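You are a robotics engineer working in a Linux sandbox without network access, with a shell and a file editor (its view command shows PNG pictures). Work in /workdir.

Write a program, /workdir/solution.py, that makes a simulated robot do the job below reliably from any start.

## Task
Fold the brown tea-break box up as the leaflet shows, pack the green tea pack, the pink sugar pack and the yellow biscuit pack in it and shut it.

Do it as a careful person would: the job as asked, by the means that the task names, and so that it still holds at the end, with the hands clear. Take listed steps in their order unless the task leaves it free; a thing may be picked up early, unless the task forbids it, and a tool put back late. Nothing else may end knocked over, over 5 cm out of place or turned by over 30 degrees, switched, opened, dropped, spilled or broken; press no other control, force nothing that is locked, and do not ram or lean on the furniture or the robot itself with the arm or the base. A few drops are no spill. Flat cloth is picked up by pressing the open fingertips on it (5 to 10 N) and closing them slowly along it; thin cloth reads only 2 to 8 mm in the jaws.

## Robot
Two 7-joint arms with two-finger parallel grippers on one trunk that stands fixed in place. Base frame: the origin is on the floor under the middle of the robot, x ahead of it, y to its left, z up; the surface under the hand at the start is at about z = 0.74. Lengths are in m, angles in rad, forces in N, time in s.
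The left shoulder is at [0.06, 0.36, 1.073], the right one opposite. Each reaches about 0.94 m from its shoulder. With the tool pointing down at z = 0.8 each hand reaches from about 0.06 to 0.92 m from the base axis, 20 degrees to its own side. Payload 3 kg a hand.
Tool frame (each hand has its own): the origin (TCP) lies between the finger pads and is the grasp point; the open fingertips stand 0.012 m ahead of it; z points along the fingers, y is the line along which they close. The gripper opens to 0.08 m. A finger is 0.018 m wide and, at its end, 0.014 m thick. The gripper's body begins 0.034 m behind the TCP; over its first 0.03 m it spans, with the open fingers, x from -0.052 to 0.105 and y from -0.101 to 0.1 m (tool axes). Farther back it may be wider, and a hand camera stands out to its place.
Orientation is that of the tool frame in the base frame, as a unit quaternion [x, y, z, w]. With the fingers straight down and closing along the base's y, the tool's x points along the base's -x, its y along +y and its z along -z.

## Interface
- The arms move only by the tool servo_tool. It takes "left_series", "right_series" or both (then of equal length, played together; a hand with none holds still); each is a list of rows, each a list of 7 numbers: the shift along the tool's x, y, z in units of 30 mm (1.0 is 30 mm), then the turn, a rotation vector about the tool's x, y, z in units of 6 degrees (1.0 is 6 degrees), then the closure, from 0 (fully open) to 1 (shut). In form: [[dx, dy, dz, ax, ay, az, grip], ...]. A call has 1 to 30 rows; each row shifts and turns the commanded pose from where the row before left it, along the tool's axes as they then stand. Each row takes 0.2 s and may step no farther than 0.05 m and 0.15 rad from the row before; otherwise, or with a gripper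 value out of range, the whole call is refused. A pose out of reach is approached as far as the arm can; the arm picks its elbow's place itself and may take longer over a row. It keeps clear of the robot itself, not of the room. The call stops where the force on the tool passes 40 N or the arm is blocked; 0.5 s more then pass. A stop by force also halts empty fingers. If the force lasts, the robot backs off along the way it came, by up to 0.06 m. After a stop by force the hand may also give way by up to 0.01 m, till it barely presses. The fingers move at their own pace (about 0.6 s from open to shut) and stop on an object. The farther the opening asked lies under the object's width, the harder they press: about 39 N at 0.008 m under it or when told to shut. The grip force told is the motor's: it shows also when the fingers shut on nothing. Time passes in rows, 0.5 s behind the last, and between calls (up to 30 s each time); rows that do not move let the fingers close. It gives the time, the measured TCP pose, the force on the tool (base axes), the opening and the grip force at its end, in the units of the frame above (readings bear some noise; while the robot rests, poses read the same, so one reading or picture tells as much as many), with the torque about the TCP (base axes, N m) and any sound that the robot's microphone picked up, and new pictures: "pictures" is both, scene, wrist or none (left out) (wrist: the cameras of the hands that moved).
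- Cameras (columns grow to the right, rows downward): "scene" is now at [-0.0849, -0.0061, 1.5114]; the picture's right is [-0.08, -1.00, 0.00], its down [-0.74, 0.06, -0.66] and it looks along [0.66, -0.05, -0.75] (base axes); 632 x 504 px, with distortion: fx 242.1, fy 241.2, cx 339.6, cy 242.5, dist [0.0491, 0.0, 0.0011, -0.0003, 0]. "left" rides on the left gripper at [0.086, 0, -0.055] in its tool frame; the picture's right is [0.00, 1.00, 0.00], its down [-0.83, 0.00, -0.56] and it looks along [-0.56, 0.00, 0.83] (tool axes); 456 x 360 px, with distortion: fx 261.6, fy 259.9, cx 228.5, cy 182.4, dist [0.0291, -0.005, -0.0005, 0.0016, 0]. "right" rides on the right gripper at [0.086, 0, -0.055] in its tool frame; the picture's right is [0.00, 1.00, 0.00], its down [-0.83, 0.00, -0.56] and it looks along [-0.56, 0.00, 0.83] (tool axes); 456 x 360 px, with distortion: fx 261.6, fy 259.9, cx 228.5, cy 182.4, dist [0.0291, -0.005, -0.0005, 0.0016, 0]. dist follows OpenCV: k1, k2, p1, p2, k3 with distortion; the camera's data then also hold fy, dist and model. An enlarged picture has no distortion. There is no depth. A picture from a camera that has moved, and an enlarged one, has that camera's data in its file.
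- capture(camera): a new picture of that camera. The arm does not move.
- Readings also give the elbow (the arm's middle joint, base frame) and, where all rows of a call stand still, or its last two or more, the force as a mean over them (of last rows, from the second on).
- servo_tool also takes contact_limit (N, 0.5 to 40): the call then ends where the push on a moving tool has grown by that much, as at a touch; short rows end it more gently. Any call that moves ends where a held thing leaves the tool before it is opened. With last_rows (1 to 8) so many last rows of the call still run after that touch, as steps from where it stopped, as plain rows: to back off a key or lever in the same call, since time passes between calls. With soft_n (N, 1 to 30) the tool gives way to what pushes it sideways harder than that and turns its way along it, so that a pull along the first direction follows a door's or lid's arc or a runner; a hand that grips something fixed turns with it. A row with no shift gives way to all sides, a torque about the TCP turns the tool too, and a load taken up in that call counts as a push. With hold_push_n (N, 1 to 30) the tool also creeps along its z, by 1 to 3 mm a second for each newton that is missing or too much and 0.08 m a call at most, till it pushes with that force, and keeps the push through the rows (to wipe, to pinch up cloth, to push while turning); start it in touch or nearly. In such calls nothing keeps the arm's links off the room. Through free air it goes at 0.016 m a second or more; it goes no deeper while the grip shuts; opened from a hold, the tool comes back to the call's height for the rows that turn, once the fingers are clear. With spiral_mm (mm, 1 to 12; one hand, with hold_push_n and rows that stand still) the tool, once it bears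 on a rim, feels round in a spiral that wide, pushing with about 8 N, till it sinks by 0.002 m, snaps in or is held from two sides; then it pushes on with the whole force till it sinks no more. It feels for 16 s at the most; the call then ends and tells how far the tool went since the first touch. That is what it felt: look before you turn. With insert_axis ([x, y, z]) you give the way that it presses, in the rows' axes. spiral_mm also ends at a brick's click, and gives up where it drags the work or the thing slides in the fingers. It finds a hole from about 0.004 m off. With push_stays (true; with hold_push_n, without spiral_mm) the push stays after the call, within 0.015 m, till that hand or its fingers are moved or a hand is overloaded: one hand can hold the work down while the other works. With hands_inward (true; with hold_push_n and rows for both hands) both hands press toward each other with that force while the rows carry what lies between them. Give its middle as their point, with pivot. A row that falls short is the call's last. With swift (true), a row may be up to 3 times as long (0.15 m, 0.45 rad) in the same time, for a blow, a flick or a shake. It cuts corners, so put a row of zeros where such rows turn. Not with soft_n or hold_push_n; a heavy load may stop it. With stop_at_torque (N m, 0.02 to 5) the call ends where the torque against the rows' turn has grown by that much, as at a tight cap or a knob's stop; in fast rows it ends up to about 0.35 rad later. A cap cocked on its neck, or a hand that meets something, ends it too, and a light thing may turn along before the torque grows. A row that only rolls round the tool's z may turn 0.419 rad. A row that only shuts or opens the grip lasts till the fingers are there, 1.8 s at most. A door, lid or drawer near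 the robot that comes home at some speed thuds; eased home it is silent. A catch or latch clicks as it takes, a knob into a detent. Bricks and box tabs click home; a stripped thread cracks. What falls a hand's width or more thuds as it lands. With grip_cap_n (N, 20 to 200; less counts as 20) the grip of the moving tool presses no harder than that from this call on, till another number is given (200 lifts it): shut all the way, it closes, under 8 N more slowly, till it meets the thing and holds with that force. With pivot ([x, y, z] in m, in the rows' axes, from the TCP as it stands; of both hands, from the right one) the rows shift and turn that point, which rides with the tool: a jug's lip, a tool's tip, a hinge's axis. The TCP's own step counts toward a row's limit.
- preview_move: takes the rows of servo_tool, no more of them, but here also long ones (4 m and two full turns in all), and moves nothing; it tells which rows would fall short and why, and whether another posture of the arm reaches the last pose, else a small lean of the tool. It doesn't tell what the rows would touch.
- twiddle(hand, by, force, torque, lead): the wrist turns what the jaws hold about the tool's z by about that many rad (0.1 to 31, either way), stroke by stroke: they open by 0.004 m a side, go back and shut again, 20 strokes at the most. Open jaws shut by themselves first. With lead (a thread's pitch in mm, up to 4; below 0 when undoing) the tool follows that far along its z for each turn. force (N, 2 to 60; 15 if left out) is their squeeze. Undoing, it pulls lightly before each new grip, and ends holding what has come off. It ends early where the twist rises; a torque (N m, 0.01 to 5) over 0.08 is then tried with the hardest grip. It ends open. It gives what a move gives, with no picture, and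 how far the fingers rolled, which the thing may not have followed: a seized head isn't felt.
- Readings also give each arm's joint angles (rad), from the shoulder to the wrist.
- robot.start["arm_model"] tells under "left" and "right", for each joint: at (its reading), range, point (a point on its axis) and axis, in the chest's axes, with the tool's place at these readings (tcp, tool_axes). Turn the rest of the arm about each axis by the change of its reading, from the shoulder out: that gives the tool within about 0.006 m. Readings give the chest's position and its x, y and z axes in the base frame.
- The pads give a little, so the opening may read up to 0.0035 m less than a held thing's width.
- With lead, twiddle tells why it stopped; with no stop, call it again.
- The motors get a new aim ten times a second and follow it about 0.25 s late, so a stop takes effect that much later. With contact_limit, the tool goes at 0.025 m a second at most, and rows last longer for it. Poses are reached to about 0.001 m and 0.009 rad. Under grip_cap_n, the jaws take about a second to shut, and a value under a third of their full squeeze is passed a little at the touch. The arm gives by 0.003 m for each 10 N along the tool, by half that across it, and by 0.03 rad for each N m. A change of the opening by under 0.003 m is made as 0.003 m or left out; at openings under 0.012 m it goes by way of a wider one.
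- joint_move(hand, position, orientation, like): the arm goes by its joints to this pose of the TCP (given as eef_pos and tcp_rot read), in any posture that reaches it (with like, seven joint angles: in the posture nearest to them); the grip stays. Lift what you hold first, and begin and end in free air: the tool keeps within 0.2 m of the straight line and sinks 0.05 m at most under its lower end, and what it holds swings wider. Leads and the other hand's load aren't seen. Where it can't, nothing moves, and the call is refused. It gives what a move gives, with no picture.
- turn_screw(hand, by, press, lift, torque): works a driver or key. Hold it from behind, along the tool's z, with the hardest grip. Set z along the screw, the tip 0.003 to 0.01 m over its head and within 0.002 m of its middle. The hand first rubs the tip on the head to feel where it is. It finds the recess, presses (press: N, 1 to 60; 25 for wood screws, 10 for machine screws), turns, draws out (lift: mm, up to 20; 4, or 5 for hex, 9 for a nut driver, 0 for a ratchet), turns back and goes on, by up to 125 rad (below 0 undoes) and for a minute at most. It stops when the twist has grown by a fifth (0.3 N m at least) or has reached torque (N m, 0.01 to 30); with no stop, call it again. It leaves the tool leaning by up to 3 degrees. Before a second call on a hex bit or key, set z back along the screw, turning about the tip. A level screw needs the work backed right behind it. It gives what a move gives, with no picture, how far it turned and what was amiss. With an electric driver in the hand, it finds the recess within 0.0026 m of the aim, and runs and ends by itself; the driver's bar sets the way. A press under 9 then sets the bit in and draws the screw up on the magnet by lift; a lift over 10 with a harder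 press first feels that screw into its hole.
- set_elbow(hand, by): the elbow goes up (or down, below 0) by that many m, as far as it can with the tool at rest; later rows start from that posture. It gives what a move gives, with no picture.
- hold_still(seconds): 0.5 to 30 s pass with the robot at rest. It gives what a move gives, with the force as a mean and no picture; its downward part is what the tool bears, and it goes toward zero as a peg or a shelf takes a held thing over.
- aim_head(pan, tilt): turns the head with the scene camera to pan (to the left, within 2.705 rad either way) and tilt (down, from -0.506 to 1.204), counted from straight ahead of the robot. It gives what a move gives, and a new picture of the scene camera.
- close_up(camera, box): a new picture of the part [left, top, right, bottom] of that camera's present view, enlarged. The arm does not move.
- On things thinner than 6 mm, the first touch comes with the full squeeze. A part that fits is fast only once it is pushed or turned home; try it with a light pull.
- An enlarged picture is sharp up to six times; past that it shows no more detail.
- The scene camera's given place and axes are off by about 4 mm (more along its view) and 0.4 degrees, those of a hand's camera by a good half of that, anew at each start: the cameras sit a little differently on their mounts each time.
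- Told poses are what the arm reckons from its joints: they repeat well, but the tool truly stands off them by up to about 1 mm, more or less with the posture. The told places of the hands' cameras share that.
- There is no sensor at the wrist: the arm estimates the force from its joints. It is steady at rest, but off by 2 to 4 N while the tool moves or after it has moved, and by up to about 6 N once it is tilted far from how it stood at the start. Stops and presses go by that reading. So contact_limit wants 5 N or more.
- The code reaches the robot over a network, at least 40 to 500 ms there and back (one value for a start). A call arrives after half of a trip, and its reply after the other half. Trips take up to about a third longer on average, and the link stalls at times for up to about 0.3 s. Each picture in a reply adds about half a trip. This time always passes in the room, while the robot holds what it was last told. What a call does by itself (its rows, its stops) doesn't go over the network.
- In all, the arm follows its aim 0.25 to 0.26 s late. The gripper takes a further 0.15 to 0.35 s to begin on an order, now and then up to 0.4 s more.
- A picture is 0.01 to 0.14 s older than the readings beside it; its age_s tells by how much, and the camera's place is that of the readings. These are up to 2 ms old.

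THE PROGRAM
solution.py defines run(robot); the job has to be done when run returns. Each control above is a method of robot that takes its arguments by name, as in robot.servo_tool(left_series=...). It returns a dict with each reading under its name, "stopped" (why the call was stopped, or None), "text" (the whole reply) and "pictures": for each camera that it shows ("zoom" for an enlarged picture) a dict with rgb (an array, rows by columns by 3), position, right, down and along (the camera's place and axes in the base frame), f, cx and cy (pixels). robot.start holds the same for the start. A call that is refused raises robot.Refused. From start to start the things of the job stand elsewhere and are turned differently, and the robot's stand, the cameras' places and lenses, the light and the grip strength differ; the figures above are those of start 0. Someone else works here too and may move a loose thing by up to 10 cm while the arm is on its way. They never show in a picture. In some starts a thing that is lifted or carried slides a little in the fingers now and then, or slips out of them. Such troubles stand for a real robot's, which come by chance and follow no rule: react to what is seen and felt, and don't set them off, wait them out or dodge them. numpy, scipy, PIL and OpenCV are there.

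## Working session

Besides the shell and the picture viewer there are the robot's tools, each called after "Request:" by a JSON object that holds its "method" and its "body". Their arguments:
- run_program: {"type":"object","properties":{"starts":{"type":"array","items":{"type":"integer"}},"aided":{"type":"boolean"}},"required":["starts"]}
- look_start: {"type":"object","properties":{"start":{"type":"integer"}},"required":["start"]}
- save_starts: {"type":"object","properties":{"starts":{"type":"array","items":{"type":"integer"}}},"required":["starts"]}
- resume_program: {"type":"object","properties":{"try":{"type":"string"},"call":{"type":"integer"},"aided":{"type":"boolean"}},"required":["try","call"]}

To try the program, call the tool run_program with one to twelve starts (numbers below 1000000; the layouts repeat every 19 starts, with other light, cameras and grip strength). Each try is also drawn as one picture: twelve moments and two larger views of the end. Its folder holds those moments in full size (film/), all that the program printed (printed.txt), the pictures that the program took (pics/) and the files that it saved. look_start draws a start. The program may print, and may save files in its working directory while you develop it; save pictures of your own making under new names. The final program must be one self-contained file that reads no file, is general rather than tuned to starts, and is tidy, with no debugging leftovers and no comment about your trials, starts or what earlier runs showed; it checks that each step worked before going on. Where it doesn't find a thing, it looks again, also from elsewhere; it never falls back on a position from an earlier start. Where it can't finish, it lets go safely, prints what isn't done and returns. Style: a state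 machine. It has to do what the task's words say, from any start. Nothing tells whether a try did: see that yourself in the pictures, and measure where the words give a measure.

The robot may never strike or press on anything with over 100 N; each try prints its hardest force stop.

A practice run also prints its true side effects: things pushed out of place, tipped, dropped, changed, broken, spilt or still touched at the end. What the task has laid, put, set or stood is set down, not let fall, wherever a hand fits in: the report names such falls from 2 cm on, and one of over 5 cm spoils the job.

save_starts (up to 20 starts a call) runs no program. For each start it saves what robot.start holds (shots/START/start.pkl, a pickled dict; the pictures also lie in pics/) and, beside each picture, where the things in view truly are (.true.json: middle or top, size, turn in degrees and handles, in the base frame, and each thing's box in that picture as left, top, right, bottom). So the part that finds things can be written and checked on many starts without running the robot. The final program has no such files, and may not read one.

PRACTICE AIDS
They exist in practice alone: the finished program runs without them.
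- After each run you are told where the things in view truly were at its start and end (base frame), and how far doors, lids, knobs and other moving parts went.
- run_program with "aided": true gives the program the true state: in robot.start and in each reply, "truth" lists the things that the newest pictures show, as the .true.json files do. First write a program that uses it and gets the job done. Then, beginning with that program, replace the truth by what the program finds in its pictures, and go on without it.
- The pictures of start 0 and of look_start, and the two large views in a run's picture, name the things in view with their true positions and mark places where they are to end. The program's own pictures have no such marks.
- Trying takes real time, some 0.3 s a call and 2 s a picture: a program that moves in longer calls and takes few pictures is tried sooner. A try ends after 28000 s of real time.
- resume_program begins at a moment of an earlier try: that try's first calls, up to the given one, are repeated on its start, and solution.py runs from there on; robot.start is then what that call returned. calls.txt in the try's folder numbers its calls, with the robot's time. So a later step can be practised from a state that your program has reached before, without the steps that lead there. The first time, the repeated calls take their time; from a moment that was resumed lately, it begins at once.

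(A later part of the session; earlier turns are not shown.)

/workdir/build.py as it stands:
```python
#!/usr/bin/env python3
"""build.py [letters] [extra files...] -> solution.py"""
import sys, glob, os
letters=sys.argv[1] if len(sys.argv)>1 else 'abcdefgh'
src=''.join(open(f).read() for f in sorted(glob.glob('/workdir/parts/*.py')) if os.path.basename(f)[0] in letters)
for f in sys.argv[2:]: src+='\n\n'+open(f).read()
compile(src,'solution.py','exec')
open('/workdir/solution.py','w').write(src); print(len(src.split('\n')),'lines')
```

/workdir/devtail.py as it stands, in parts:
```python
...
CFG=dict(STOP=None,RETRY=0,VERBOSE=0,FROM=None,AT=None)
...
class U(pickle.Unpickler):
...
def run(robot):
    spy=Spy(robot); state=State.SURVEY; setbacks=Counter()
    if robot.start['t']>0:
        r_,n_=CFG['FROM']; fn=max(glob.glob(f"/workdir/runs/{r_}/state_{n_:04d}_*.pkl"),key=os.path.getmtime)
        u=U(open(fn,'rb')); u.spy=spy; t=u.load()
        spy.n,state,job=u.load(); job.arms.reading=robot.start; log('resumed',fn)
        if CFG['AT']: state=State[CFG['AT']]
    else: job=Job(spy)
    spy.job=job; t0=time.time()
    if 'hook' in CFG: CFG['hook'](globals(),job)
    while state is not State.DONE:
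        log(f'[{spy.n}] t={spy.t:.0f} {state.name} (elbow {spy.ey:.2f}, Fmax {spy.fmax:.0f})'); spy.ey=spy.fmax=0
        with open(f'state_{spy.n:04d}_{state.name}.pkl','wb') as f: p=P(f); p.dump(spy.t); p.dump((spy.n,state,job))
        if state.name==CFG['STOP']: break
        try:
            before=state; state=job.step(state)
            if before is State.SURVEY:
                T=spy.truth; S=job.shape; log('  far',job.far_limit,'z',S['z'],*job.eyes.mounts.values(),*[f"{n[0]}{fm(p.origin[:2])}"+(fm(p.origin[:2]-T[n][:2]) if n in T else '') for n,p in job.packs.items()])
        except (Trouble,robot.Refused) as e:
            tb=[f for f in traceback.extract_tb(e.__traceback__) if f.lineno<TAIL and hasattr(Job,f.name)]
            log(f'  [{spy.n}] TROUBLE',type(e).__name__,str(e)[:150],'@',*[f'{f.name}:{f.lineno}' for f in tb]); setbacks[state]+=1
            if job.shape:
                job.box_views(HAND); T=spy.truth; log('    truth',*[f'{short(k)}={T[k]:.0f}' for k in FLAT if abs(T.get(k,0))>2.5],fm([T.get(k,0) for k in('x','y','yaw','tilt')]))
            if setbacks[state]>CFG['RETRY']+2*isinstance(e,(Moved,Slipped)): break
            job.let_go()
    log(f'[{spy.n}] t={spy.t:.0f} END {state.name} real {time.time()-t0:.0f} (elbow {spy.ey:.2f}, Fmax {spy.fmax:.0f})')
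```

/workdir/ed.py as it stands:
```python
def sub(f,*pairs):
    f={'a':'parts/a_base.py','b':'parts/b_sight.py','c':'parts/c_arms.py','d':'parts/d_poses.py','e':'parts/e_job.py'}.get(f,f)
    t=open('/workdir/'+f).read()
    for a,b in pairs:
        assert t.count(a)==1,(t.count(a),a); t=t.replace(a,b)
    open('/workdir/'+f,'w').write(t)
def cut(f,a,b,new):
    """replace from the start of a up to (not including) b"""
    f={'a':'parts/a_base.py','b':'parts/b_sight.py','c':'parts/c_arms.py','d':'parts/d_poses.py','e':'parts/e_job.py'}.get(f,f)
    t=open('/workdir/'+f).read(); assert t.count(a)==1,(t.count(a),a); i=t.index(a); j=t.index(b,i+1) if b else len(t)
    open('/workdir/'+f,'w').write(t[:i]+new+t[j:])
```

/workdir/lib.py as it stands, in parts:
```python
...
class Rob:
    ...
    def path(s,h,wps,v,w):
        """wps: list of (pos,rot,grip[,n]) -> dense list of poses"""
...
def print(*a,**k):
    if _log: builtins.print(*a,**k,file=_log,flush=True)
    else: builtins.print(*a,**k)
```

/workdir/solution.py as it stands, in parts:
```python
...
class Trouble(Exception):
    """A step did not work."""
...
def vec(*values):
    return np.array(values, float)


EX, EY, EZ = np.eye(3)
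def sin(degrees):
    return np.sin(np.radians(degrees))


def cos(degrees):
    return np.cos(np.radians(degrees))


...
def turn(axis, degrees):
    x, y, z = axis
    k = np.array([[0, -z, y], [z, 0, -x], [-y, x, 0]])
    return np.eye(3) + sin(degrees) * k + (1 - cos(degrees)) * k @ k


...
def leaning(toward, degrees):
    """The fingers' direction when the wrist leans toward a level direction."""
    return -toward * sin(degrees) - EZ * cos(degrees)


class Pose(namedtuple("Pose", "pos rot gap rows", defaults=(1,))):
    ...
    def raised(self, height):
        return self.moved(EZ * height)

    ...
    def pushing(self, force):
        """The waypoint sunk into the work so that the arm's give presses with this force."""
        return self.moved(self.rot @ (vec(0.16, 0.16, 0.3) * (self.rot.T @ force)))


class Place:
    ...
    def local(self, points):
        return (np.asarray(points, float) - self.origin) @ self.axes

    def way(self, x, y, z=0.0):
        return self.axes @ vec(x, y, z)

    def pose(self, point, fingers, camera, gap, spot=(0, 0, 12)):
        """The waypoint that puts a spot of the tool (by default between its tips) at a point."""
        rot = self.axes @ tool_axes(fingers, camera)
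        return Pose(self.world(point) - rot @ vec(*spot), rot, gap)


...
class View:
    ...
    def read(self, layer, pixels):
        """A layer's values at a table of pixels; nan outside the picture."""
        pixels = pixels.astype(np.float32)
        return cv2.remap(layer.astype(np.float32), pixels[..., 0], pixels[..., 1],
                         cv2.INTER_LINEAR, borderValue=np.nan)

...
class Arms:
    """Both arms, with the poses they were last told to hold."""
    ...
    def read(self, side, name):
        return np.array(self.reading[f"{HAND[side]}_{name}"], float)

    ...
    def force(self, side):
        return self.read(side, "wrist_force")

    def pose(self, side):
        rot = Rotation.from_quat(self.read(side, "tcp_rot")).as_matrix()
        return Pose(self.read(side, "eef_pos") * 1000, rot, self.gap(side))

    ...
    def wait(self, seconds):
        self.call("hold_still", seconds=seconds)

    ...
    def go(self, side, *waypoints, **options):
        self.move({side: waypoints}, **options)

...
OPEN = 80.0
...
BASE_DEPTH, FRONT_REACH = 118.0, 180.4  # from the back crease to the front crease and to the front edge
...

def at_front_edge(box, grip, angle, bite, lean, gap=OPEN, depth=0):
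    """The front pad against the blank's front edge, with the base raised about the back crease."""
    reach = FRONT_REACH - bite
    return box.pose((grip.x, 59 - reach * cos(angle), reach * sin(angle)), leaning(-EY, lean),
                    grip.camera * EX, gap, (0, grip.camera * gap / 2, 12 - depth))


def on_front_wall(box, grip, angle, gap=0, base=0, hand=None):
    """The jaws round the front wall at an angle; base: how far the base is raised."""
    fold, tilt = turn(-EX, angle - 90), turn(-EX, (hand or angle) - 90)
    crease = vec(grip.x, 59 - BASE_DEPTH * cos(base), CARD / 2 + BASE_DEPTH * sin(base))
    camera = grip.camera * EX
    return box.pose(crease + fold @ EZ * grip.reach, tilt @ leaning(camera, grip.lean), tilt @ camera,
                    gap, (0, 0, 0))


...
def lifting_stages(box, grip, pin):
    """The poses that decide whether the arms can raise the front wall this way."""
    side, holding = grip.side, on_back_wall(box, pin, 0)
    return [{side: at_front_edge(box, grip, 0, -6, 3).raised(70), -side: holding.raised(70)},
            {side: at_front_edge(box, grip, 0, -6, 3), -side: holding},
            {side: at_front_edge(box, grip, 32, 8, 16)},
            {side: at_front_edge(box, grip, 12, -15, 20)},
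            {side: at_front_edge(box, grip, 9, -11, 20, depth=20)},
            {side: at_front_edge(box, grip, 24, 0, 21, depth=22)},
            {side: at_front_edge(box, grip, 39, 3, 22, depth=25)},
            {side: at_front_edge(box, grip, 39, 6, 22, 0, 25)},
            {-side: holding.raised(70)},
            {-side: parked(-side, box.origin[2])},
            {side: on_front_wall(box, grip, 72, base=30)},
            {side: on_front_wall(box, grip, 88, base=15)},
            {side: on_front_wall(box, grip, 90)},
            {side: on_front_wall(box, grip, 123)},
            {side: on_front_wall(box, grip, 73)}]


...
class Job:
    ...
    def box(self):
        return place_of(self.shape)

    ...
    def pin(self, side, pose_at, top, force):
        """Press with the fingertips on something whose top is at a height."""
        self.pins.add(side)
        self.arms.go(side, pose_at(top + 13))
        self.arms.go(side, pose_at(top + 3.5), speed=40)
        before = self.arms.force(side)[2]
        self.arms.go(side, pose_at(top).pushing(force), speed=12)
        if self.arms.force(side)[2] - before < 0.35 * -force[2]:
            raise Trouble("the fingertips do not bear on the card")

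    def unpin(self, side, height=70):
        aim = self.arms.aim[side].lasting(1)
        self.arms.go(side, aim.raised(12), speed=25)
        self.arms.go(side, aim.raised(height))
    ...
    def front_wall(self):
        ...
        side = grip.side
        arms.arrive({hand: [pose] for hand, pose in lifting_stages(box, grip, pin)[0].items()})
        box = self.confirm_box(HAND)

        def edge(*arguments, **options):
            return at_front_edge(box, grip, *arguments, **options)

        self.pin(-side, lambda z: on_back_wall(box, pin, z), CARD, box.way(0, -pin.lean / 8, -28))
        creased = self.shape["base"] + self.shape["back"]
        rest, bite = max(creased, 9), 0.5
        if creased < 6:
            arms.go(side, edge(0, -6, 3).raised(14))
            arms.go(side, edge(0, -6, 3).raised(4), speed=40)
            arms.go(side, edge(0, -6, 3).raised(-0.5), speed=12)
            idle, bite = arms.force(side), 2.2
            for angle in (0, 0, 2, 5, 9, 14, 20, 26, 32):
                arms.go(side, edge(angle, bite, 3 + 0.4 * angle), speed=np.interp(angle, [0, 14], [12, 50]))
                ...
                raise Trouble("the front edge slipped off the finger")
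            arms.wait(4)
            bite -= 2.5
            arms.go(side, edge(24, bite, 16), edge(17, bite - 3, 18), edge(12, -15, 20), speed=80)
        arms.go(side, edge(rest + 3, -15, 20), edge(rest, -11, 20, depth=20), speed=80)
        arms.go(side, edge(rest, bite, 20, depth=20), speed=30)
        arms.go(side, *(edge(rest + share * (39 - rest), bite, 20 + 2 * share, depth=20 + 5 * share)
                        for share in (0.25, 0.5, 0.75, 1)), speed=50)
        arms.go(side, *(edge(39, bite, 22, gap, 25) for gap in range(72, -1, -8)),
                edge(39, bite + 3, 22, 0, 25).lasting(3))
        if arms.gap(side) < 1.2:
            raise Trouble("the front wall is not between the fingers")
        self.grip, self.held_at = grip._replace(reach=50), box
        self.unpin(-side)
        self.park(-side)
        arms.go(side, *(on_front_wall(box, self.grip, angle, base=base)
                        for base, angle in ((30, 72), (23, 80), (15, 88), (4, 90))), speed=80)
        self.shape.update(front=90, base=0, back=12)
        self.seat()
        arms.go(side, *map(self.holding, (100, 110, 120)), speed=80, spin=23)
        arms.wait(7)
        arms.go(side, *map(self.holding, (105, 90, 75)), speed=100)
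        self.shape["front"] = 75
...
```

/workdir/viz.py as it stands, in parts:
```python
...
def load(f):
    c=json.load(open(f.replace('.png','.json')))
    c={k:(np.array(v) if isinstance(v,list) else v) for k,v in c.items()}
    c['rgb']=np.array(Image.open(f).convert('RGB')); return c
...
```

View /workdir/start0/pics/000_scene.png

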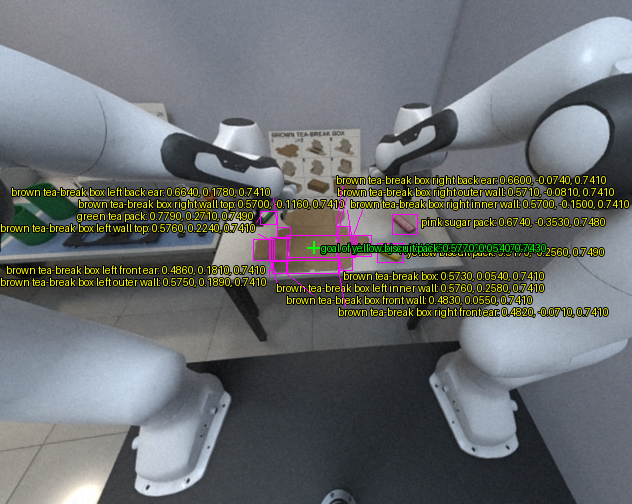

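```bash
cd /workdir; cat ed.py; cat > /tmp/e1.py <<'EOF'
import sys; sys.path.insert(0,'/workdir')
from ed import *
sub('d',('''def at_front_edge(box, grip, angle, bite, lean, gap=OPEN, depth=0):
    """The front pad against the blank's front edge, with the base raised about the back crease."""
    reach = FRONT_REACH - bite
    return box.pose((grip.x, 59 - reach * cos(angle), reach * sin(angle)), leaning(-EY, lean),
                    grip.camera * EX, gap, (0, grip.camera * gap / 2, 12 - depth))
''','''def at_front_edge(box, grip, angle, bite, lean, gap=OPEN, depth=0, corner=0, rock=0):
    """The front pad against the blank's front edge, with the base raised about the back crease.

    corner: the side of the pad that leads, +1 at the camera.  rock: the lean toward the camera.
    """
    reach, camera = FRONT_REACH - bite, grip.camera * EX
    tilt = turn(EZ, 5 * corner * grip.camera) @ turn(EY, rock * grip.camera)
    return box.pose(vec(grip.x, 59 - reach * cos(angle), reach * sin(angle)) + 9 * corner * camera,
                    tilt @ leaning(-EY, lean), tilt @ camera, gap, (9 * corner, grip.camera * gap / 2, 12 - depth))
'''),
('''            {side: at_front_edge(box, grip, 32, 8, 16)},
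            {side: at_front_edge(box, grip, 12, -15, 20)},
            {side: at_front_edge(box, grip, 9, -11, 20, depth=20)},
            {side: at_front_edge(box, grip, 24, 0, 21, depth=22)},
''','''            {side: at_front_edge(box, grip, 5, 2, 2, corner=-1, rock=18)},
            {side: at_front_edge(box, grip, 12, 2, 8)},
            {side: at_front_edge(box, grip, 28, 2, 20, depth=5)},
'''))
cut('e','''        creased = self.shape["base"] + self.shape["back"]''','''        arms.go(side, *(edge(39, bite, 22, gap, 25) for gap''','''        creased, bite = self.shape["base"] + self.shape["back"], 0.5
        if creased < 6:
            arms.go(side, edge(0, -6, 2, corner=-1).raised(14))
            arms.go(side, edge(0, -6, 2, corner=-1).raised(4), speed=40)
            arms.go(side, edge(0, -6, 2, corner=-1).raised(-0.5), speed=12)
            idle, bite = arms.force(side), 2.2
            for angle, lean, depth, corner, rock in EDGE_WALK:
                arms.go(side, edge(angle, bite, lean, OPEN, depth, corner, rock), speed=20 if angle else 12, spin=20)
                push = (arms.force(side) - idle) @ box.way(0, -cos(angle), sin(angle))
                bite += np.clip((6.5 - push) / 4, -1, 1.5)
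            if bite > 8:
                raise Trouble("the front edge slipped off the finger")
            bite -= 1
            arms.go(side, *(edge(angle, bite, angle - 6, depth=depth) for angle in (18, 23, 28)), speed=50)
        else:
            arms.go(side, edge(creased + 3, -15, 20), edge(creased, -11, 20, depth=20), speed=80)
            arms.go(side, edge(creased, bite, 20, depth=20), speed=30)
            depth = 20
            arms.go(side, *(edge(angle, bite, 21, depth=depth) for angle in np.linspace(creased, 28, 4)), speed=50)
        arms.go(side, edge(33, bite, 22, depth=(depth + 25) / 2), edge(39, bite, 22, depth=25), speed=30)
''')
sub('e',('''        self.grip, self.held_at = grip._replace(reach=50), box
''','''        self.grip, self.held_at = grip._replace(reach=50), box
        arms.wait(4)
'''),
('''        self.arms.go(side, pose_at(top).pushing(force), speed=12)
        if self.arms.force(side)[2] - before < 0.35 * -force[2]:
            raise Trouble("the fingertips do not bear on the card")
''','''        self.arms.go(side, pose_at(top).pushing(force), speed=12)
        share = (before - self.arms.force(side)[2]) / force[2]
        if share < 0.25:
            raise Trouble("the fingertips do not bear on the card")
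        if share < 0.85:
            self.arms.go(side, pose_at(top).pushing(force * (1.95 - share)), speed=12)
'''))
sub('d',('''def on_front_wall(box''','''# The pad catches the card's end with one corner and lifts it by friction.  It rocks about that corner
# till the other is well under the card, and takes the edge on its face there.
# For each step: the base's angle, the hand's lean, the pad's depth, its leading corner and its rock.
EDGE_WALK = [(0, 2, 0, -1, 0), (0, 2, 0, -1, 0), (2, 2, 0, -1, 0), (5, 2, 0, -1, 18), (5, 2, 5, 1, 18),
             (8, 5, 5, 1, 0), (13, 9, 5, 0, 0)]


def on_front_wall(box'''))
EOF
python3 /tmp/e1.py
python3 - <<'EOF'
s=open('/workdir/devtail.py').read()
old=s[s.index("        r_,n_=CFG['FROM']"):s.index("        spy.n,state,job=u.load()")]
new='''        def t_of(f): return pickle.load(open(f,'rb'))
        fns=[f for r_ in CFG['FROM'] for f in glob.glob(f"/workdir/runs/{r_}/state_*.pkl") if abs(t_of(f)-robot.start['t'])<0.02]
        fn=max(fns,key=os.path.getmtime)
        u=U(open(fn,'rb')); u.spy=spy; t=u.load()
'''
open('/workdir/devtail.py','w').write(s.replace(old,new))
import glob,pickle
for f in sorted(glob.glob('/workdir/runs/079*/state_*FRONT*')): print(f,pickle.load(open(f,'rb')))
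EOF
cat > cfg.py <<'EOF'
STOP='PLACE_BLANK'
FROM=['079_*']
def hook(g,job): pass
EOF
./build.py abcde devtail.py; grep -n "def front_wall" solution.py; sed -n '/def front_wall/,/self.unpin/p' solution.py | cat -n | sed -n 18,45p; sed -n 20,32p runs/079_start9/calls.txt | cut -c1-150
```

```text
def sub(f,*pairs):
    f={'a':'parts/a_base.py','b':'parts/b_sight.py','c':'parts/c_arms.py','d':'parts/d_poses.py','e':'parts/e_job.py'}.get(f,f)
    t=open('/workdir/'+f).read()
    for a,b in pairs:
        assert t.count(a)==1,(t.count(a),a); t=t.replace(a,b)
    open('/workdir/'+f,'w').write(t)
def cut(f,a,b,new):
    """replace from the start of a up to (not including) b"""
    f={'a':'parts/a_base.py','b':'parts/b_sight.py','c':'parts/c_arms.py','d':'parts/d_poses.py','e':'parts/e_job.py'}.get(f,f)
    t=open('/workdir/'+f).read(); assert t.count(a)==1,(t.count(a),a); i=t.index(a); j=t.index(b,i+1) if b else len(t)
    open('/workdir/'+f,'w').write(t[:i]+new+t[j:])
/workdir/runs/079_start0/state_0029_FRONT_WALL.pkl 49.5
/workdir/runs/079_start12/state_0015_FRONT_WALL.pkl 24.0
/workdir/runs/079_start17/state_0043_FRONT_WALL.pkl 71.3
/workdir/runs/079_start2/state_0029_FRONT_WALL.pkl 48.8
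/workdir/runs/079_start4/state_0029_FRONT_WALL.pkl 48.9
/workdir/runs/079_start9/state_0029_FRONT_WALL.pkl 48.3
1801 lines
1320:    def front_wall(self):
    18	        self.pin(-side, lambda z: on_back_wall(box, pin, z), CARD, box.way(0, -pin.lean / 8, -28))
    19	        creased, bite = self.shape["base"] + self.shape["back"], 0.5
    20	        if creased < 6:
    21	            arms.go(side, edge(0, -6, 2, corner=-1).raised(14))
    22	            arms.go(side, edge(0, -6, 2, corner=-1).raised(4), speed=40)
    23	            arms.go(side, edge(0, -6, 2, corner=-1).raised(-0.5), speed=12)
    24	            idle, bite = arms.force(side), 2.2
    25	            for angle, lean, depth, corner, rock in EDGE_WALK:
    26	                arms.go(side, edge(angle, bite, lean, OPEN, depth, corner, rock), speed=20 if angle else 12, spin=20)
    27	                push = (arms.force(side) - idle) @ box.way(0, -cos(angle), sin(angle))
    28	                bite += np.clip((6.5 - push) / 4, -1, 1.5)
    29	            if bite > 8:
    30	                raise Trouble("the front edge slipped off the finger")
    31	            bite -= 1
    32	            arms.go(side, *(edge(angle, bite, angle - 6, depth=depth) for angle in (18, 23, 28)), speed=50)
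    33	        else:
    34	            arms.go(side, edge(creased + 3, -15, 20), edge(creased, -11, 20, depth=20), speed=80)
    35	            arms.go(side, edge(creased, bite, 20, depth=20), speed=30)
    36	            depth = 20
    37	            arms.go(side, *(edge(angle, bite, 21, depth=depth) for angle in np.linspace(creased, 28, 4)), speed=50)
    38	        arms.go(side, edge(33, bite, 22, depth=(depth + 25) / 2), edge(39, bite, 22, depth=25), speed=30)
    39	        arms.go(side, *(edge(39, bite, 22, gap, 25) for gap in range(72, -1, -8)),
    40	                edge(39, bite + 3, 22, 0, 25).lasting(3))
    41	        if arms.gap(side) < 1.2:
    42	            raise Trouble("the front wall is not between the fingers")
    43	        self.grip, self.held_at = grip._replace(reach=50), box
    44	        arms.wait(4)
    45	        self.unpin(-side)
20 33.6 s servo_tool
21 36.0 s servo_tool
22 36.2 s capture
23 37.5 s servo_tool
24 38.5 s servo_tool
25 41.3 s servo_tool
26 43.7 s servo_tool
27 45.0 s servo_tool
28 46.0 s servo_tool
29 48.3 s joint_move
30 48.6 s close_up
31 49.9 s preview_move
32 53.8 s servo_tool
```

```bash
cd /workdir; python3 - <<'EOF'
from ed import *
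sub('d',('''(5, 2, 0, -1, 18), (5, 2, 5, 1, 18),
             (8, 5, 5, 1, 0), (13, 9, 5, 0, 0)]''','''(5, 2, 0, -1, 18), (5, 2, 2.5, 0, 18),
             (5, 2, 5, 1, 18), (8, 5, 5, 1, 0), (13, 9, 5, 0, 0)]'''),('turn(EZ, 5 * corner','turn(EZ, 4 * corner'))
EOF
cat > cfg.py <<'EOF'
STOP='PLACE_BLANK'
FROM=['079_*']
def hook(g,job): g['film'](job,['front_wall:1345','front_wall:1351','front_wall:1357'])
EOF
./build.py abcde devtail.py; grep -n "arms.go(side, edge(angle, bite, lean\|angle - 6, depth\|edge(33" solution.py
```

```text
1801 lines
1345:                arms.go(side, edge(angle, bite, lean, OPEN, depth, corner, rock), speed=20 if angle else 12, spin=20)
1351:            arms.go(side, *(edge(angle, bite, angle - 6, depth=depth) for angle in (18, 23, 28)), speed=50)
1357:        arms.go(side, edge(33, bite, 22, depth=(depth + 25) / 2), edge(39, bite, 22, depth=25), speed=30)
```

Request:
{"method": "resume_program", "body": {"try": "079_start9", "call": 29, "aided": true}}

```text
start 9: the program ran to its end; ended at 80 s after 32 calls; force stops 0; side effects: tea mailer back is still touched; picture: runs/081_start9/film.png
truly, at the start (base frame, m): brown tea-break box middle [0.465, 0.035, 0.741], turned -118.0 degrees; green tea pack middle [0.514, 0.337, 0.749], turned 45.0 degrees; brown tea-break box inside top [0.468, 0.033, 0.743], turned -118.0 degrees; pink sugar pack middle [0.681, -0.283, 0.748], turned 160.0 degrees; yellow biscuit pack middle [0.434, -0.363, 0.749], turned 32.0 degrees; brown tea-break box left inner wall middle [0.562, 0.215, 0.741], turned to 0.0 degrees (shut 90.0, open 0.0); brown tea-break box left wall top middle [0.546, 0.184, 0.741], turned to 0.0 degrees (shut 90.0, open 0.0); brown tea-break box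 right lid wing middle [0.569, -0.152, 0.741], turned to 0.0 degrees (shut 90.0, open 0.0); brown tea-break box left outer wall middle [0.529, 0.154, 0.741], turned to -0.0 degrees (shut 90.0, open 0.0); brown tea-break box left front ear middle [0.446, 0.188, 0.741], turned to -0.0 degrees (shut 90.0, open 0.0); brown tea-break box right back ear middle [0.483, -0.118, 0.741], turned to 0.0 degrees (shut 90.0, open 0.0); brown tea-break box right inner wall middle [0.368, -0.145, 0.741], turned to 0.0 degrees (shut 90.0, open 0.0); brown tea-break box left back ear middle [0.603, 0.104, 0.741], turned to 0.0 degrees (shut 90.0, open 0.0); brown tea-break box right wall top middle [0.384, -0.115, 0.741], turned to 0.0 degrees (shut 90.0, open 0.0); brown tea-break box right outer wall middle [0.401, -0.084, 0.741], turned to -0.0 degrees (shut 90.0, open 0.0); brown tea-break box front wall middle [0.385, 0.078, 0.741], turned to 0.0 degrees (shut 90.0, open 0.0)
truly, at the end (base frame, m): brown tea-break box middle [0.465, 0.036, 0.742], turned -118.0 degrees; green tea pack middle [0.519, 0.359, 0.749], turned 46.0 degrees; brown tea-break box inside top [0.469, 0.034, 0.743], turned -118.0 degrees; pink sugar pack middle [0.681, -0.283, 0.748], turned 160.0 degrees; yellow biscuit pack middle [0.434, -0.363, 0.749], turned 32.0 degrees; brown tea-break box back wall middle [0.545, -0.008, 0.741], turned to 0.0 degrees (shut 90.0, open 0.0); brown tea-break box front wall middle [0.386, 0.079, 0.742], turned to 1.0 degrees (shut 90.0, open 0.0); brown tea-break box lid middle [0.623, -0.05, 0.741], turned to 0.1 degrees (shut 90.0, open 0.0); brown tea-break box left front ear middle [0.447, 0.189, 0.742], turned to 0.0 degrees (shut 90.0, open 0.0); brown tea-break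 box right back ear middle [0.483, -0.118, 0.742], turned to 0.1 degrees (shut 90.0, open 0.0); brown tea-break box left outer wall middle [0.529, 0.154, 0.742], turned to 0.2 degrees (shut 90.0, open 0.0); brown tea-break box right lid wing middle [0.569, -0.152, 0.742], turned to 0.2 degrees (shut 90.0, open 0.0); brown tea-break box right outer wall middle [0.401, -0.083, 0.742], turned to 0.4 degrees (shut 90.0, open 0.0); brown tea-break box left lid wing middle [0.678, 0.051, 0.742], turned to 0.1 degrees (shut 90.0, open 0.0); brown tea-break box tuck flap middle [0.698, -0.09, 0.742], turned to -0.0 degrees (shut 90.0, open 0.0); brown tea-break box right wall top middle [0.384, -0.114, 0.742], turned to -0.0 degrees (shut 90.0, open 0.0)
truly, parts that move: brown tea-break box left inner wall turns from 90 (shut) to 0 (open) degrees: 0 at the start, 0 to 0 on the way, 0 at the end; brown tea-break box left wall top turns from 90 (shut) to 0 (open) degrees: 0 at the start, 0 to 0 on the way, -0 at the end; brown tea-break box right lid wing turns from 90 (shut) to 0 (open) degrees: 0 at the start, 0 to 0.2 on the way, 0.2 at the end; brown tea-break box left outer wall turns from 90 (shut) to 0 (open) degrees: -0 at the start, -0 to 0.2 on the way, 0.2 at the end; brown tea-break box left front ear turns from 90 (shut) to 0 (open) degrees: -0 at the start, -0 to -0 on the way, 0 at the end; brown tea-break box right back ear turns from 90 (shut) to 0 (open) degrees: 0 at the start, 0 to 0.1 on the way, 0.1 at the end; brown tea-break box right inner wall turns from 90 (shut) to 0 (open) degrees: 0 at the start, 0 to 0 on the way, 0 at the end; brown tea-break box left back ear turns from 90 (shut) to 0 (open) degrees: 0 at the start, 0 to 0.1 on the way, 0.1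 at the end
```

```bash
cd /workdir; cat runs/081_start9/log.txt | cut -c1-200; cat runs/081_start9/moves.txt | cut -c1-150; ls runs/081_start9/pics; cat last.sh mont.py
```

```text
resumed /workdir/runs/079_start9/state_0029_FRONT_WALL.pkl
[29] t=48 FRONT_WALL (elbow 0.00, Fmax 0)
  [30] look 1532/1552 d0.4,0.2,0.1 (465,35,-118) err(-0.2,-0.2,-0.2)
  [35] look 872/928 d0.2,0.2,0.1 (464,35,-118) err(-1.2,0.1,-0.1) lw=-3/0
   film front_wall:1345 (465.0,35.0,-118.0)
   film front_wall:1345 (465.0,35.0,-118.0)
   film front_wall:1345 b=2 (465.0,35.0,-118.0)
   film front_wall:1345 (465.0,36.0,-118.0)
   film front_wall:1345 (465.0,36.0,-118.0)
   film front_wall:1345 (465.0,36.0,-118.0)
   film front_wall:1345 (465.0,36.0,-118.0)
   film front_wall:1345 (465.0,36.0,-118.0)
  [58] TROUBLE Trouble the front edge slipped off the finger @ step:1664 front_wall:1349
    truth (465,36,-118,0)
[61] t=78 END FRONT_WALL real 65 (elbow -0.29, Fmax 27)
   [32] Lfront_wall:1331 l(-44.8,-88.3,72.0) F(-0,-2,1) g80.0 j2.7,-0.3,0.3,-1.2 e0.31 r(20.2,89.3,74.8) F(3,1,0) g80.0 j1.8,0.3,1.0,0.8 e-0.29
   [36] Lfront_wall:1337>pin:1115 r(19.9,89.6,20.4) F(3,2,1) g80.0 j1.8,0.3,0.9,0.8 e-0.28
   [37] Lfront_wall:1337>pin:1116 r(20.0,89.6,11.3) F(2,0,0) g80.0 j1.8,0.3,0.9,0.8 e-0.28
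   [38] Lfront_wall:1337>pin:1118 r(19.7,88.9,7.4) F(5,1,17) g80.0 j1.8,0.3,0.9,0.8 e-0.28
   [39] Lfront_wall:1337>pin:1123 r(19.6,88.9,7.3) F(9,1,25) g80.0 j1.8,0.3,0.9,0.8 e-0.28
   [40] Lfront_wall:1340 l(-47.6,-88.0,15.0) F(0,-1,3) g80.0 j2.6,-0.6,0.2,-1.0 e0.29
   [41] Lfront_wall:1341 l(-48.0,-88.9,5.5) F(1,-3,1) g80.0 j2.6,-0.6,0.1,-0.9 e0.28
   [42] Lfront_wall:1342 l(-48.1,-88.6,2.0) F(1,-2,5) g80.0 j2.6,-0.6,0.1,-0.9 e0.28
   [43] Lfront_wall:1345 l(-47.5,-82.2,1.9) F(-0,-8,6) g80.0 j2.6,-0.6,0.1,-0.9 e0.28
   [45] Lfront_wall:1345 l(-47.5,-82.2,1.9) F(-0,-8,6) g80.0 j2.6,-0.6,0.1,-0.9 e0.28
   [47] Lfront_wall:1345 l(-47.6,-81.9,7.0) F(1,-6,-1) g80.0 j2.6,-0.6,0.2,-1.0 e0.29
   [49] Lfront_wall:1345 l(-48.0,-79.0,14.6) F(3,-2,-2) g80.0 j2.6,-0.4,0.1,-1.3 e0.39
   [51] Lfront_wall:1345 l(-44.8,-76.5,14.8) F(1,-1,-1) g80.0 j2.6,-0.4,0.2,-1.4 e0.39
   [53] Lfront_wall:1345 l(-41.5,-75.6,15.3) F(-2,-3,-1) g80.0 j2.6,-0.4,0.2,-1.4 e0.40
   [55] Lfront_wall:1345 l(-42.9,-73.0,22.8) F(-1,-1,-1) g80.0 j2.6,-0.7,0.1,-1.0 e0.29
   [57] Lfront_wall:1345 l(-45.3,-68.4,39.9) F(1,-2,-0) g80.0 j2.6,-0.7,0.1,-0.9 e0.29
038_zoom.json
038_zoom.png
042_zoom.json
042_zoom.png
043_left.json
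043_left.png
044_right.json
044_right.png
055_left.json
055_left.png
057_left.json
057_left.png
059_left.json
059_left.png
062_left.json
062_left.png
064_left.json
064_left.png
066_left.json
066_left.png
069_left.json
069_left.png
071_left.json
071_left.png
072_zoom.json
072_zoom.png
073_left.json
073_left.png
074_right.json
074_right.png
#!/bin/bash
# last.sh [cols width ids...]: log of the newest run, and a montage
d=$(ls -d /workdir/runs/* | tail -1); echo $d; cat $d/log.txt; n=$(basename $d | cut -c1-3)
if [ -n "$1" ]; then python3 /workdir/mont.py $((10#$n)) "$@"; fi
#!/usr/bin/env python3
"""mont.py run [cols] [width] [ids...] -> /tmp/m.png"""
import sys, glob, os
from PIL import Image, ImageDraw
run=sys.argv[1]
d=sorted(glob.glob(f'/workdir/runs/{int(run):03d}_*'))[0]
cols=int(sys.argv[2]) if len(sys.argv)>2 else 3
w=int(sys.argv[3]) if len(sys.argv)>3 else 500
fs=[f for f in sorted(glob.glob(d+'/pics/*.png')) if not os.path.basename(f).startswith('000')]
if len(sys.argv)>4:
    sel=[]
    for a in sys.argv[4:]:
        if ':' in a:
            i,j=a.split(':'); sel+=fs[int(i) if i else None:int(j) if j else None]
        else: sel.append(fs[int(a)])
    fs=sel
if not fs: print("no pictures"); sys.exit()
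h=int(w*0.795); rows=(len(fs)+cols-1)//cols
W=Image.new('RGB',(cols*w,rows*h))
for i,f in enumerate(fs):
    im=Image.open(f).convert('RGB').resize((w,h),Image.LANCZOS)
    ImageDraw.Draw(im).text((3,3),os.path.basename(f)[:-4],fill=(255,255,0))
    W.paste(im,((i%cols)*w,(i//cols)*h))
W.save('/tmp/m.png'); print(len(fs),W.size)
```

```bash
cd /workdir; python3 - <<'EOF'
from PIL import Image
import json,glob
fs=['055','057','059','062','064']
W=Image.new('RGB',(456*3,360*2))
for i,f in enumerate(fs):
    im=Image.open(f'runs/081_start9/pics/{f}_left.png'); W.paste(im,(456*(i%3),360*(i//3)))
W.save('/tmp/m.png')
EOF
cat runs/081_start9/calls.txt | sed -n 40,62p; ls runs/081_start9/ runs/081_start9/film
```

```text
40 61.4 s servo_tool
41 62.6 s servo_tool
42 63.7 s servo_tool
43 65.3 s servo_tool
44 65.6 s capture
45 66.7 s servo_tool
46 66.9 s capture
47 68.2 s servo_tool
48 68.5 s capture
49 70.4 s servo_tool
50 70.7 s capture
51 71.9 s servo_tool
52 72.3 s capture
53 73.6 s servo_tool
54 73.9 s capture
55 75.8 s servo_tool
56 76.1 s capture
57 78.0 s servo_tool
58 78.3 s capture
59 78.7 s close_up
60 79.1 s capture
61 79.5 s capture
runs/081_start9/:
calls.txt
film
film.png
log.txt
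looks.pkl
moves.txt
pics
printed.txt
solution.py
state_0029_FRONT_WALL.pkl
trace.pkl

runs/081_start9/film:
00_46s.png
01_54s.png
02_54s.png
03_59s.png
04_59s.png
05_65s.png
06_65s.png
07_70s.png
08_70s.png
09_76s.png
10_76s.png
11_80s.png
```

View /tmp/m.png

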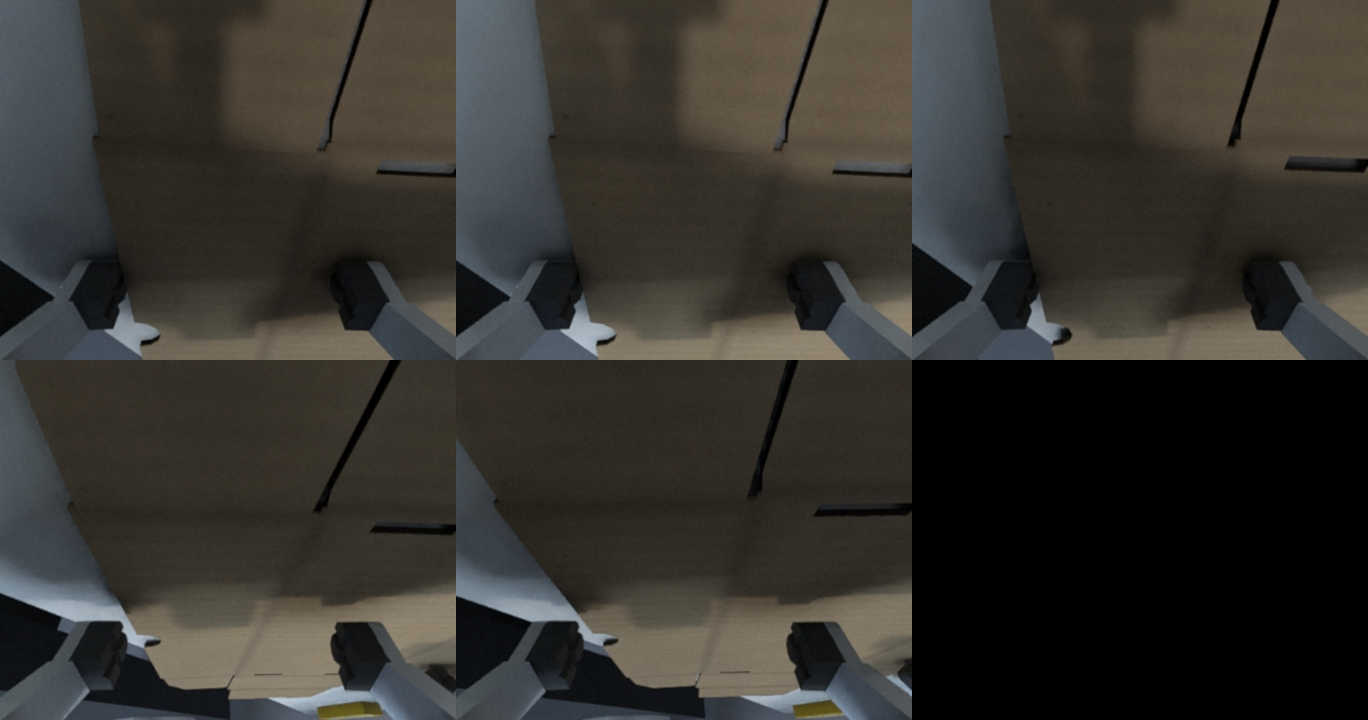

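```bash
cd /workdir; python3 - <<'EOF'
from PIL import Image
import numpy as np, glob
def crop(f,box,g=0.55):
    im=np.array(Image.open(f).convert('RGB').crop(box)).astype(float)/255
    return Image.fromarray((im**g*255).astype('uint8')).resize((640,640),Image.BICUBIC)
W=Image.new('RGB',(1280,1280))
W.paste(crop('runs/081_start9/pics/062_left.png',(50,245,150,345)),(0,0))
W.paste(crop('runs/081_start9/pics/062_left.png',(310,245,410,345)),(640,0))
W.paste(crop('start0/pics/000_left.png',(50,245,150,345),0.7),(0,640))
W.paste(crop('start0/pics/000_right.png',(310,245,410,345),0.7),(640,640))
W.save('/tmp/m.png')
EOF
```

```text
(no output)
```

View /tmp/m.png

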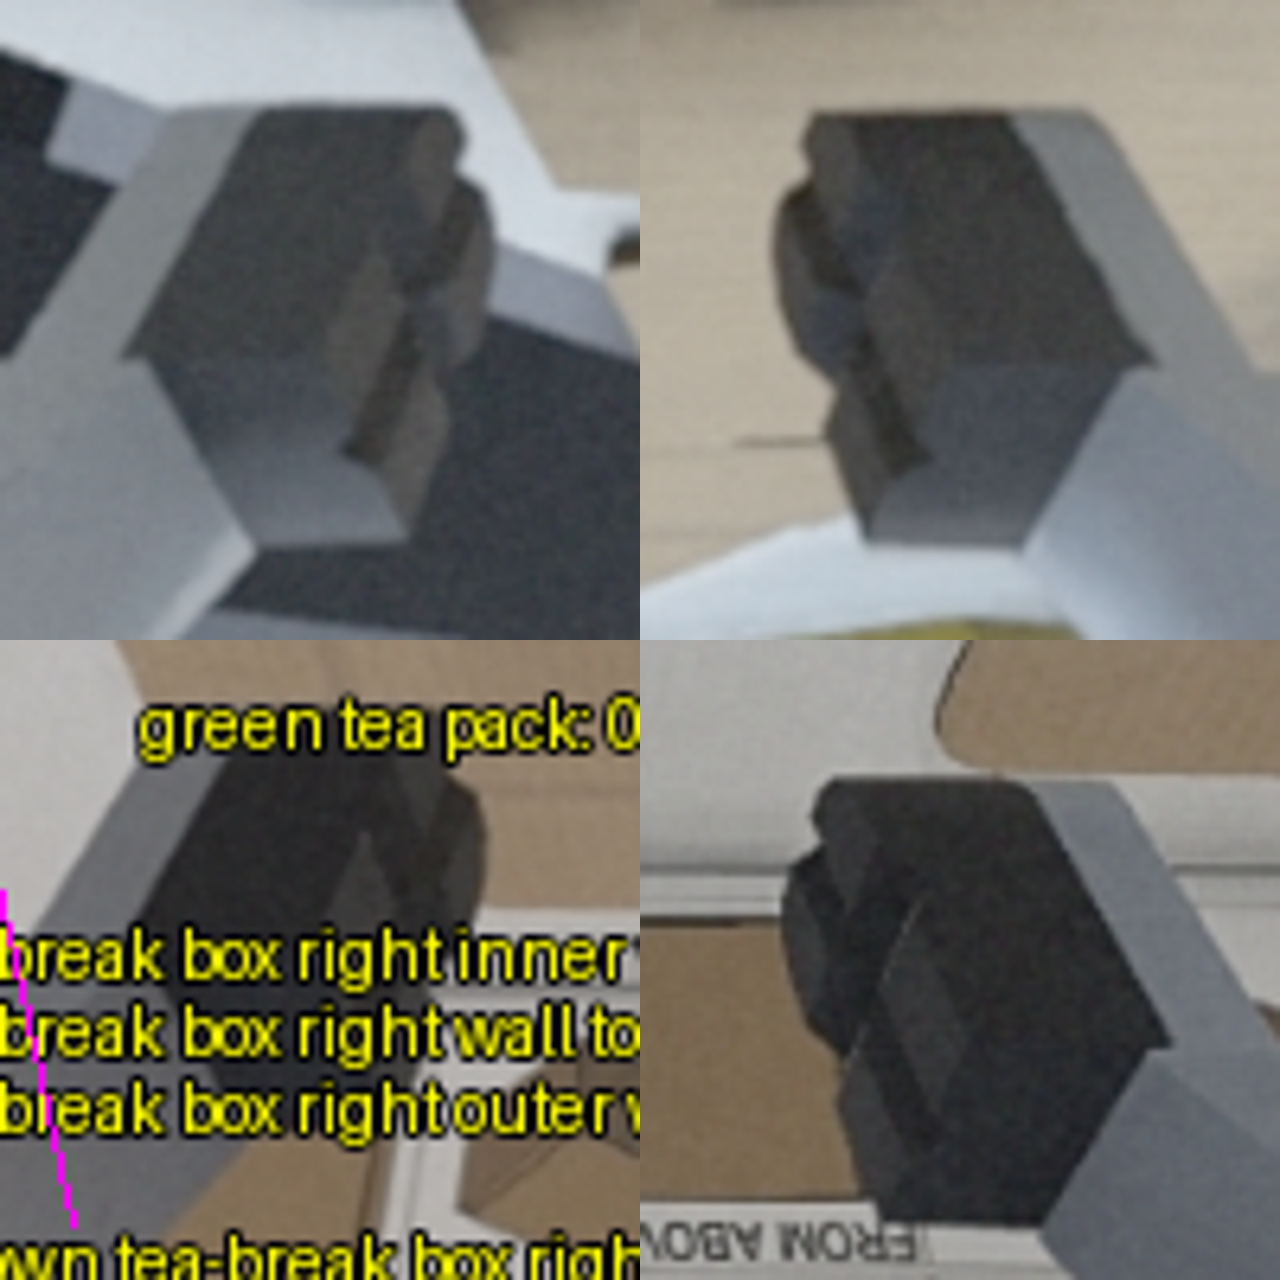

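```bash
cd /workdir; cat > cfg.py <<'EOF'
STOP='PLACE_BLANK'
FROM=['079_*']
def hook(g,job):
    np=g['np']; Arms=g['Arms']; go=Arms.move; sin,cos=g['sin'],g['cos']
    src=open('/workdir/solution.py').read().split('\n')
    import traceback
    def move(self,paths,*a,**k):
        try: go(self,paths,*a,**k)
        finally:
            fr=[f for f in traceback.extract_stack() if f.name=='front_wall']
            if fr and 'edge(' in src[fr[0].lineno-1] and len(paths)==1 and not job.grip:
                side=list(paths)[0]; spy=self.robot; p=self.pose(side); B=job.box; F=B.axes.T@self.force(side)
                cam=np.sign(B.way(1,0)@p.rot[:,0])
                if B.local(p.pos)[2]>25 and not hasattr(job,'_on'): return
                job._on=1
                spy.capture(camera=g['HAND'][-side]); T=spy.truth
                if 'front' not in spy.pics[-1][2]: spy.capture(camera=g['HAND'][side])
                b=T.get('back',0)+T.get('base',0); f=T['front']
                h=1.5+118*sin(b)+62.4*sin(b+f)-1.5*cos(b+f); y=59-118*cos(b)-62.4*cos(b+f)-1.5*sin(b+f)
                A,Bc=[B.local(p.pos+p.rot@(x,cam*p.gap/2,12)) for x in(-9,9)]
                g['log'](f"   t={spy.t:.1f} b={b:.1f} F={f:.1f} edge y{y:.1f} z{h:.1f} | A dy{A[1]-y:.1f} dz{A[2]-h:.1f} B dy{Bc[1]-y:.1f} dz{Bc[2]-h:.1f} F{g['fm'](F,1)} j6={self.read(side,'joint angles')[5]:.2f} seen",'back' in spy.pics[-1][2])
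    Arms.move=move
EOF
python3 - <<'EOF'
from ed import *
cut('d','EDGE_WALK = ','\n\ndef on_front_wall','''EDGE_WALK = [(0, 1, 0, -1, 0), (0, 1, 0, -1, 0), (1.3, 1, 0, -1, 0), (2.6, 1, 0, -1, 0), (2.6, 1, 0, -1, 6), (2.6, 1, 0, -1, 12), (2.6, 1, 0, -1, 18), (2.6, 1, 2.5, 0, 18),
             (2.6, 1, 5, 1, 18), (8, 5, 5, 1, 0), (13, 9, 5, 0, 0)]
''')
sub('e',('(6.5 - push)','(8 - push)'))
import re
t=open('parts/e_job.py').read().replace('edge(0, -6, 2, corner','edge(0, -6, 1, corner'); open('parts/e_job.py','w').write(t)
EOF
./build.py abcde devtail.py
```

```text
1801 lines
```

Request:
{"method": "resume_program", "body": {"try": "079_start9", "call": 29, "aided": true}}

```text
start 9: the program ran to its end; ended at 85 s after 40 calls; force stops 0; side effects: tea mailer back is still touched; picture: runs/082_start9/film.png
truly, at the start (base frame, m): brown tea-break box middle [0.465, 0.035, 0.741], turned -118.0 degrees; green tea pack middle [0.514, 0.337, 0.749], turned 45.0 degrees; brown tea-break box inside top [0.468, 0.033, 0.743], turned -118.0 degrees; pink sugar pack middle [0.681, -0.283, 0.748], turned 160.0 degrees; yellow biscuit pack middle [0.434, -0.363, 0.749], turned 32.0 degrees; brown tea-break box left inner wall middle [0.562, 0.215, 0.741], turned to 0.0 degrees (shut 90.0, open 0.0); brown tea-break box left wall top middle [0.546, 0.184, 0.741], turned to 0.0 degrees (shut 90.0, open 0.0); brown tea-break box right lid wing middle [0.569, -0.152, 0.741], turned to 0.0 degrees (shut 90.0, open 0.0); brown tea-break box left outer wall middle [0.529, 0.154, 0.741], turned to -0.0 degrees (shut 90.0, open 0.0); brown tea-break box left front ear middle [0.446, 0.188, 0.741], turned to -0.0 degrees (shut 90.0, open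 0.0); brown tea-break box right back ear middle [0.483, -0.118, 0.741], turned to 0.0 degrees (shut 90.0, open 0.0); brown tea-break box right inner wall middle [0.368, -0.145, 0.741], turned to 0.0 degrees (shut 90.0, open 0.0); brown tea-break box left back ear middle [0.603, 0.104, 0.741], turned to 0.0 degrees (shut 90.0, open 0.0); brown tea-break box right wall top middle [0.384, -0.115, 0.741], turned to 0.0 degrees (shut 90.0, open 0.0); brown tea-break box right outer wall middle [0.401, -0.084, 0.741], turned to -0.0 degrees (shut 90.0, open 0.0); brown tea-break box front wall middle [0.385, 0.078, 0.741], turned to 0.0 degrees (shut 90.0, open 0.0)
truly, at the end (base frame, m): brown tea-break box middle [0.466, 0.036, 0.742], turned -119.0 degrees; green tea pack middle [0.519, 0.359, 0.749], turned 46.0 degrees; brown tea-break box inside top [0.469, 0.034, 0.743], turned -119.0 degrees; pink sugar pack middle [0.681, -0.283, 0.748], turned 160.0 degrees; yellow biscuit pack middle [0.434, -0.363, 0.749], turned 32.0 degrees; brown tea-break box back wall middle [0.545, -0.008, 0.741], turned to 0.0 degrees (shut 90.0, open 0.0); brown tea-break box front wall middle [0.387, 0.079, 0.742], turned to -0.1 degrees (shut 90.0, open 0.0); brown tea-break box lid middle [0.623, -0.05, 0.741], turned to 0.0 degrees (shut 90.0, open 0.0); brown tea-break box left front ear middle [0.448, 0.189, 0.742], turned to 0.0 degrees (shut 90.0, open 0.0); brown tea-break box right back ear middle [0.484, -0.118, 0.742], turned to 0.1 degrees (shut 90.0, open 0.0); brown tea-break box left outer wall middle [0.53, 0.154, 0.742], turned to 0.0 degrees (shut 90.0, open 0.0); brown tea-break box right lid wing middle [0.569, -0.152, 0.742], turned to 0.1 degrees (shut 90.0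, open 0.0); brown tea-break box right outer wall middle [0.401, -0.083, 0.742], turned to 0.1 degrees (shut 90.0, open 0.0); brown tea-break box left lid wing middle [0.679, 0.051, 0.742], turned to 0.1 degrees (shut 90.0, open 0.0); brown tea-break box tuck flap middle [0.698, -0.091, 0.742], turned to -0.0 degrees (shut 90.0, open 0.0); brown tea-break box right wall top middle [0.384, -0.113, 0.742], turned to -0.0 degrees (shut 90.0, open 0.0)
truly, parts that move: brown tea-break box left inner wall turns from 90 (shut) to 0 (open) degrees: 0 at the start, 0 to 0 on the way, 0 at the end; brown tea-break box left wall top turns from 90 (shut) to 0 (open) degrees: 0 at the start, 0 to 0 on the way, -0 at the end; brown tea-break box right lid wing turns from 90 (shut) to 0 (open) degrees: 0 at the start, 0 to 0.1 on the way, 0.1 at the end; brown tea-break box left outer wall turns from 90 (shut) to 0 (open) degrees: -0 at the start, -0 to -0 on the way, 0 at the end; brown tea-break box left front ear turns from 90 (shut) to 0 (open) degrees: -0 at the start, -0 to -0 on the way, 0 at the end; brown tea-break box right back ear turns from 90 (shut) to 0 (open) degrees: 0 at the start, 0 to 0.1 on the way, 0.1 at the end; brown tea-break box right inner wall turns from 90 (shut) to 0 (open) degrees: 0 at the start, 0 to 0 on the way, 0 at the end; brown tea-break box left back ear turns from 90 (shut) to 0 (open) degrees: 0 at the start, 0 to 0.1 on the way, 0.1 at the end
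```

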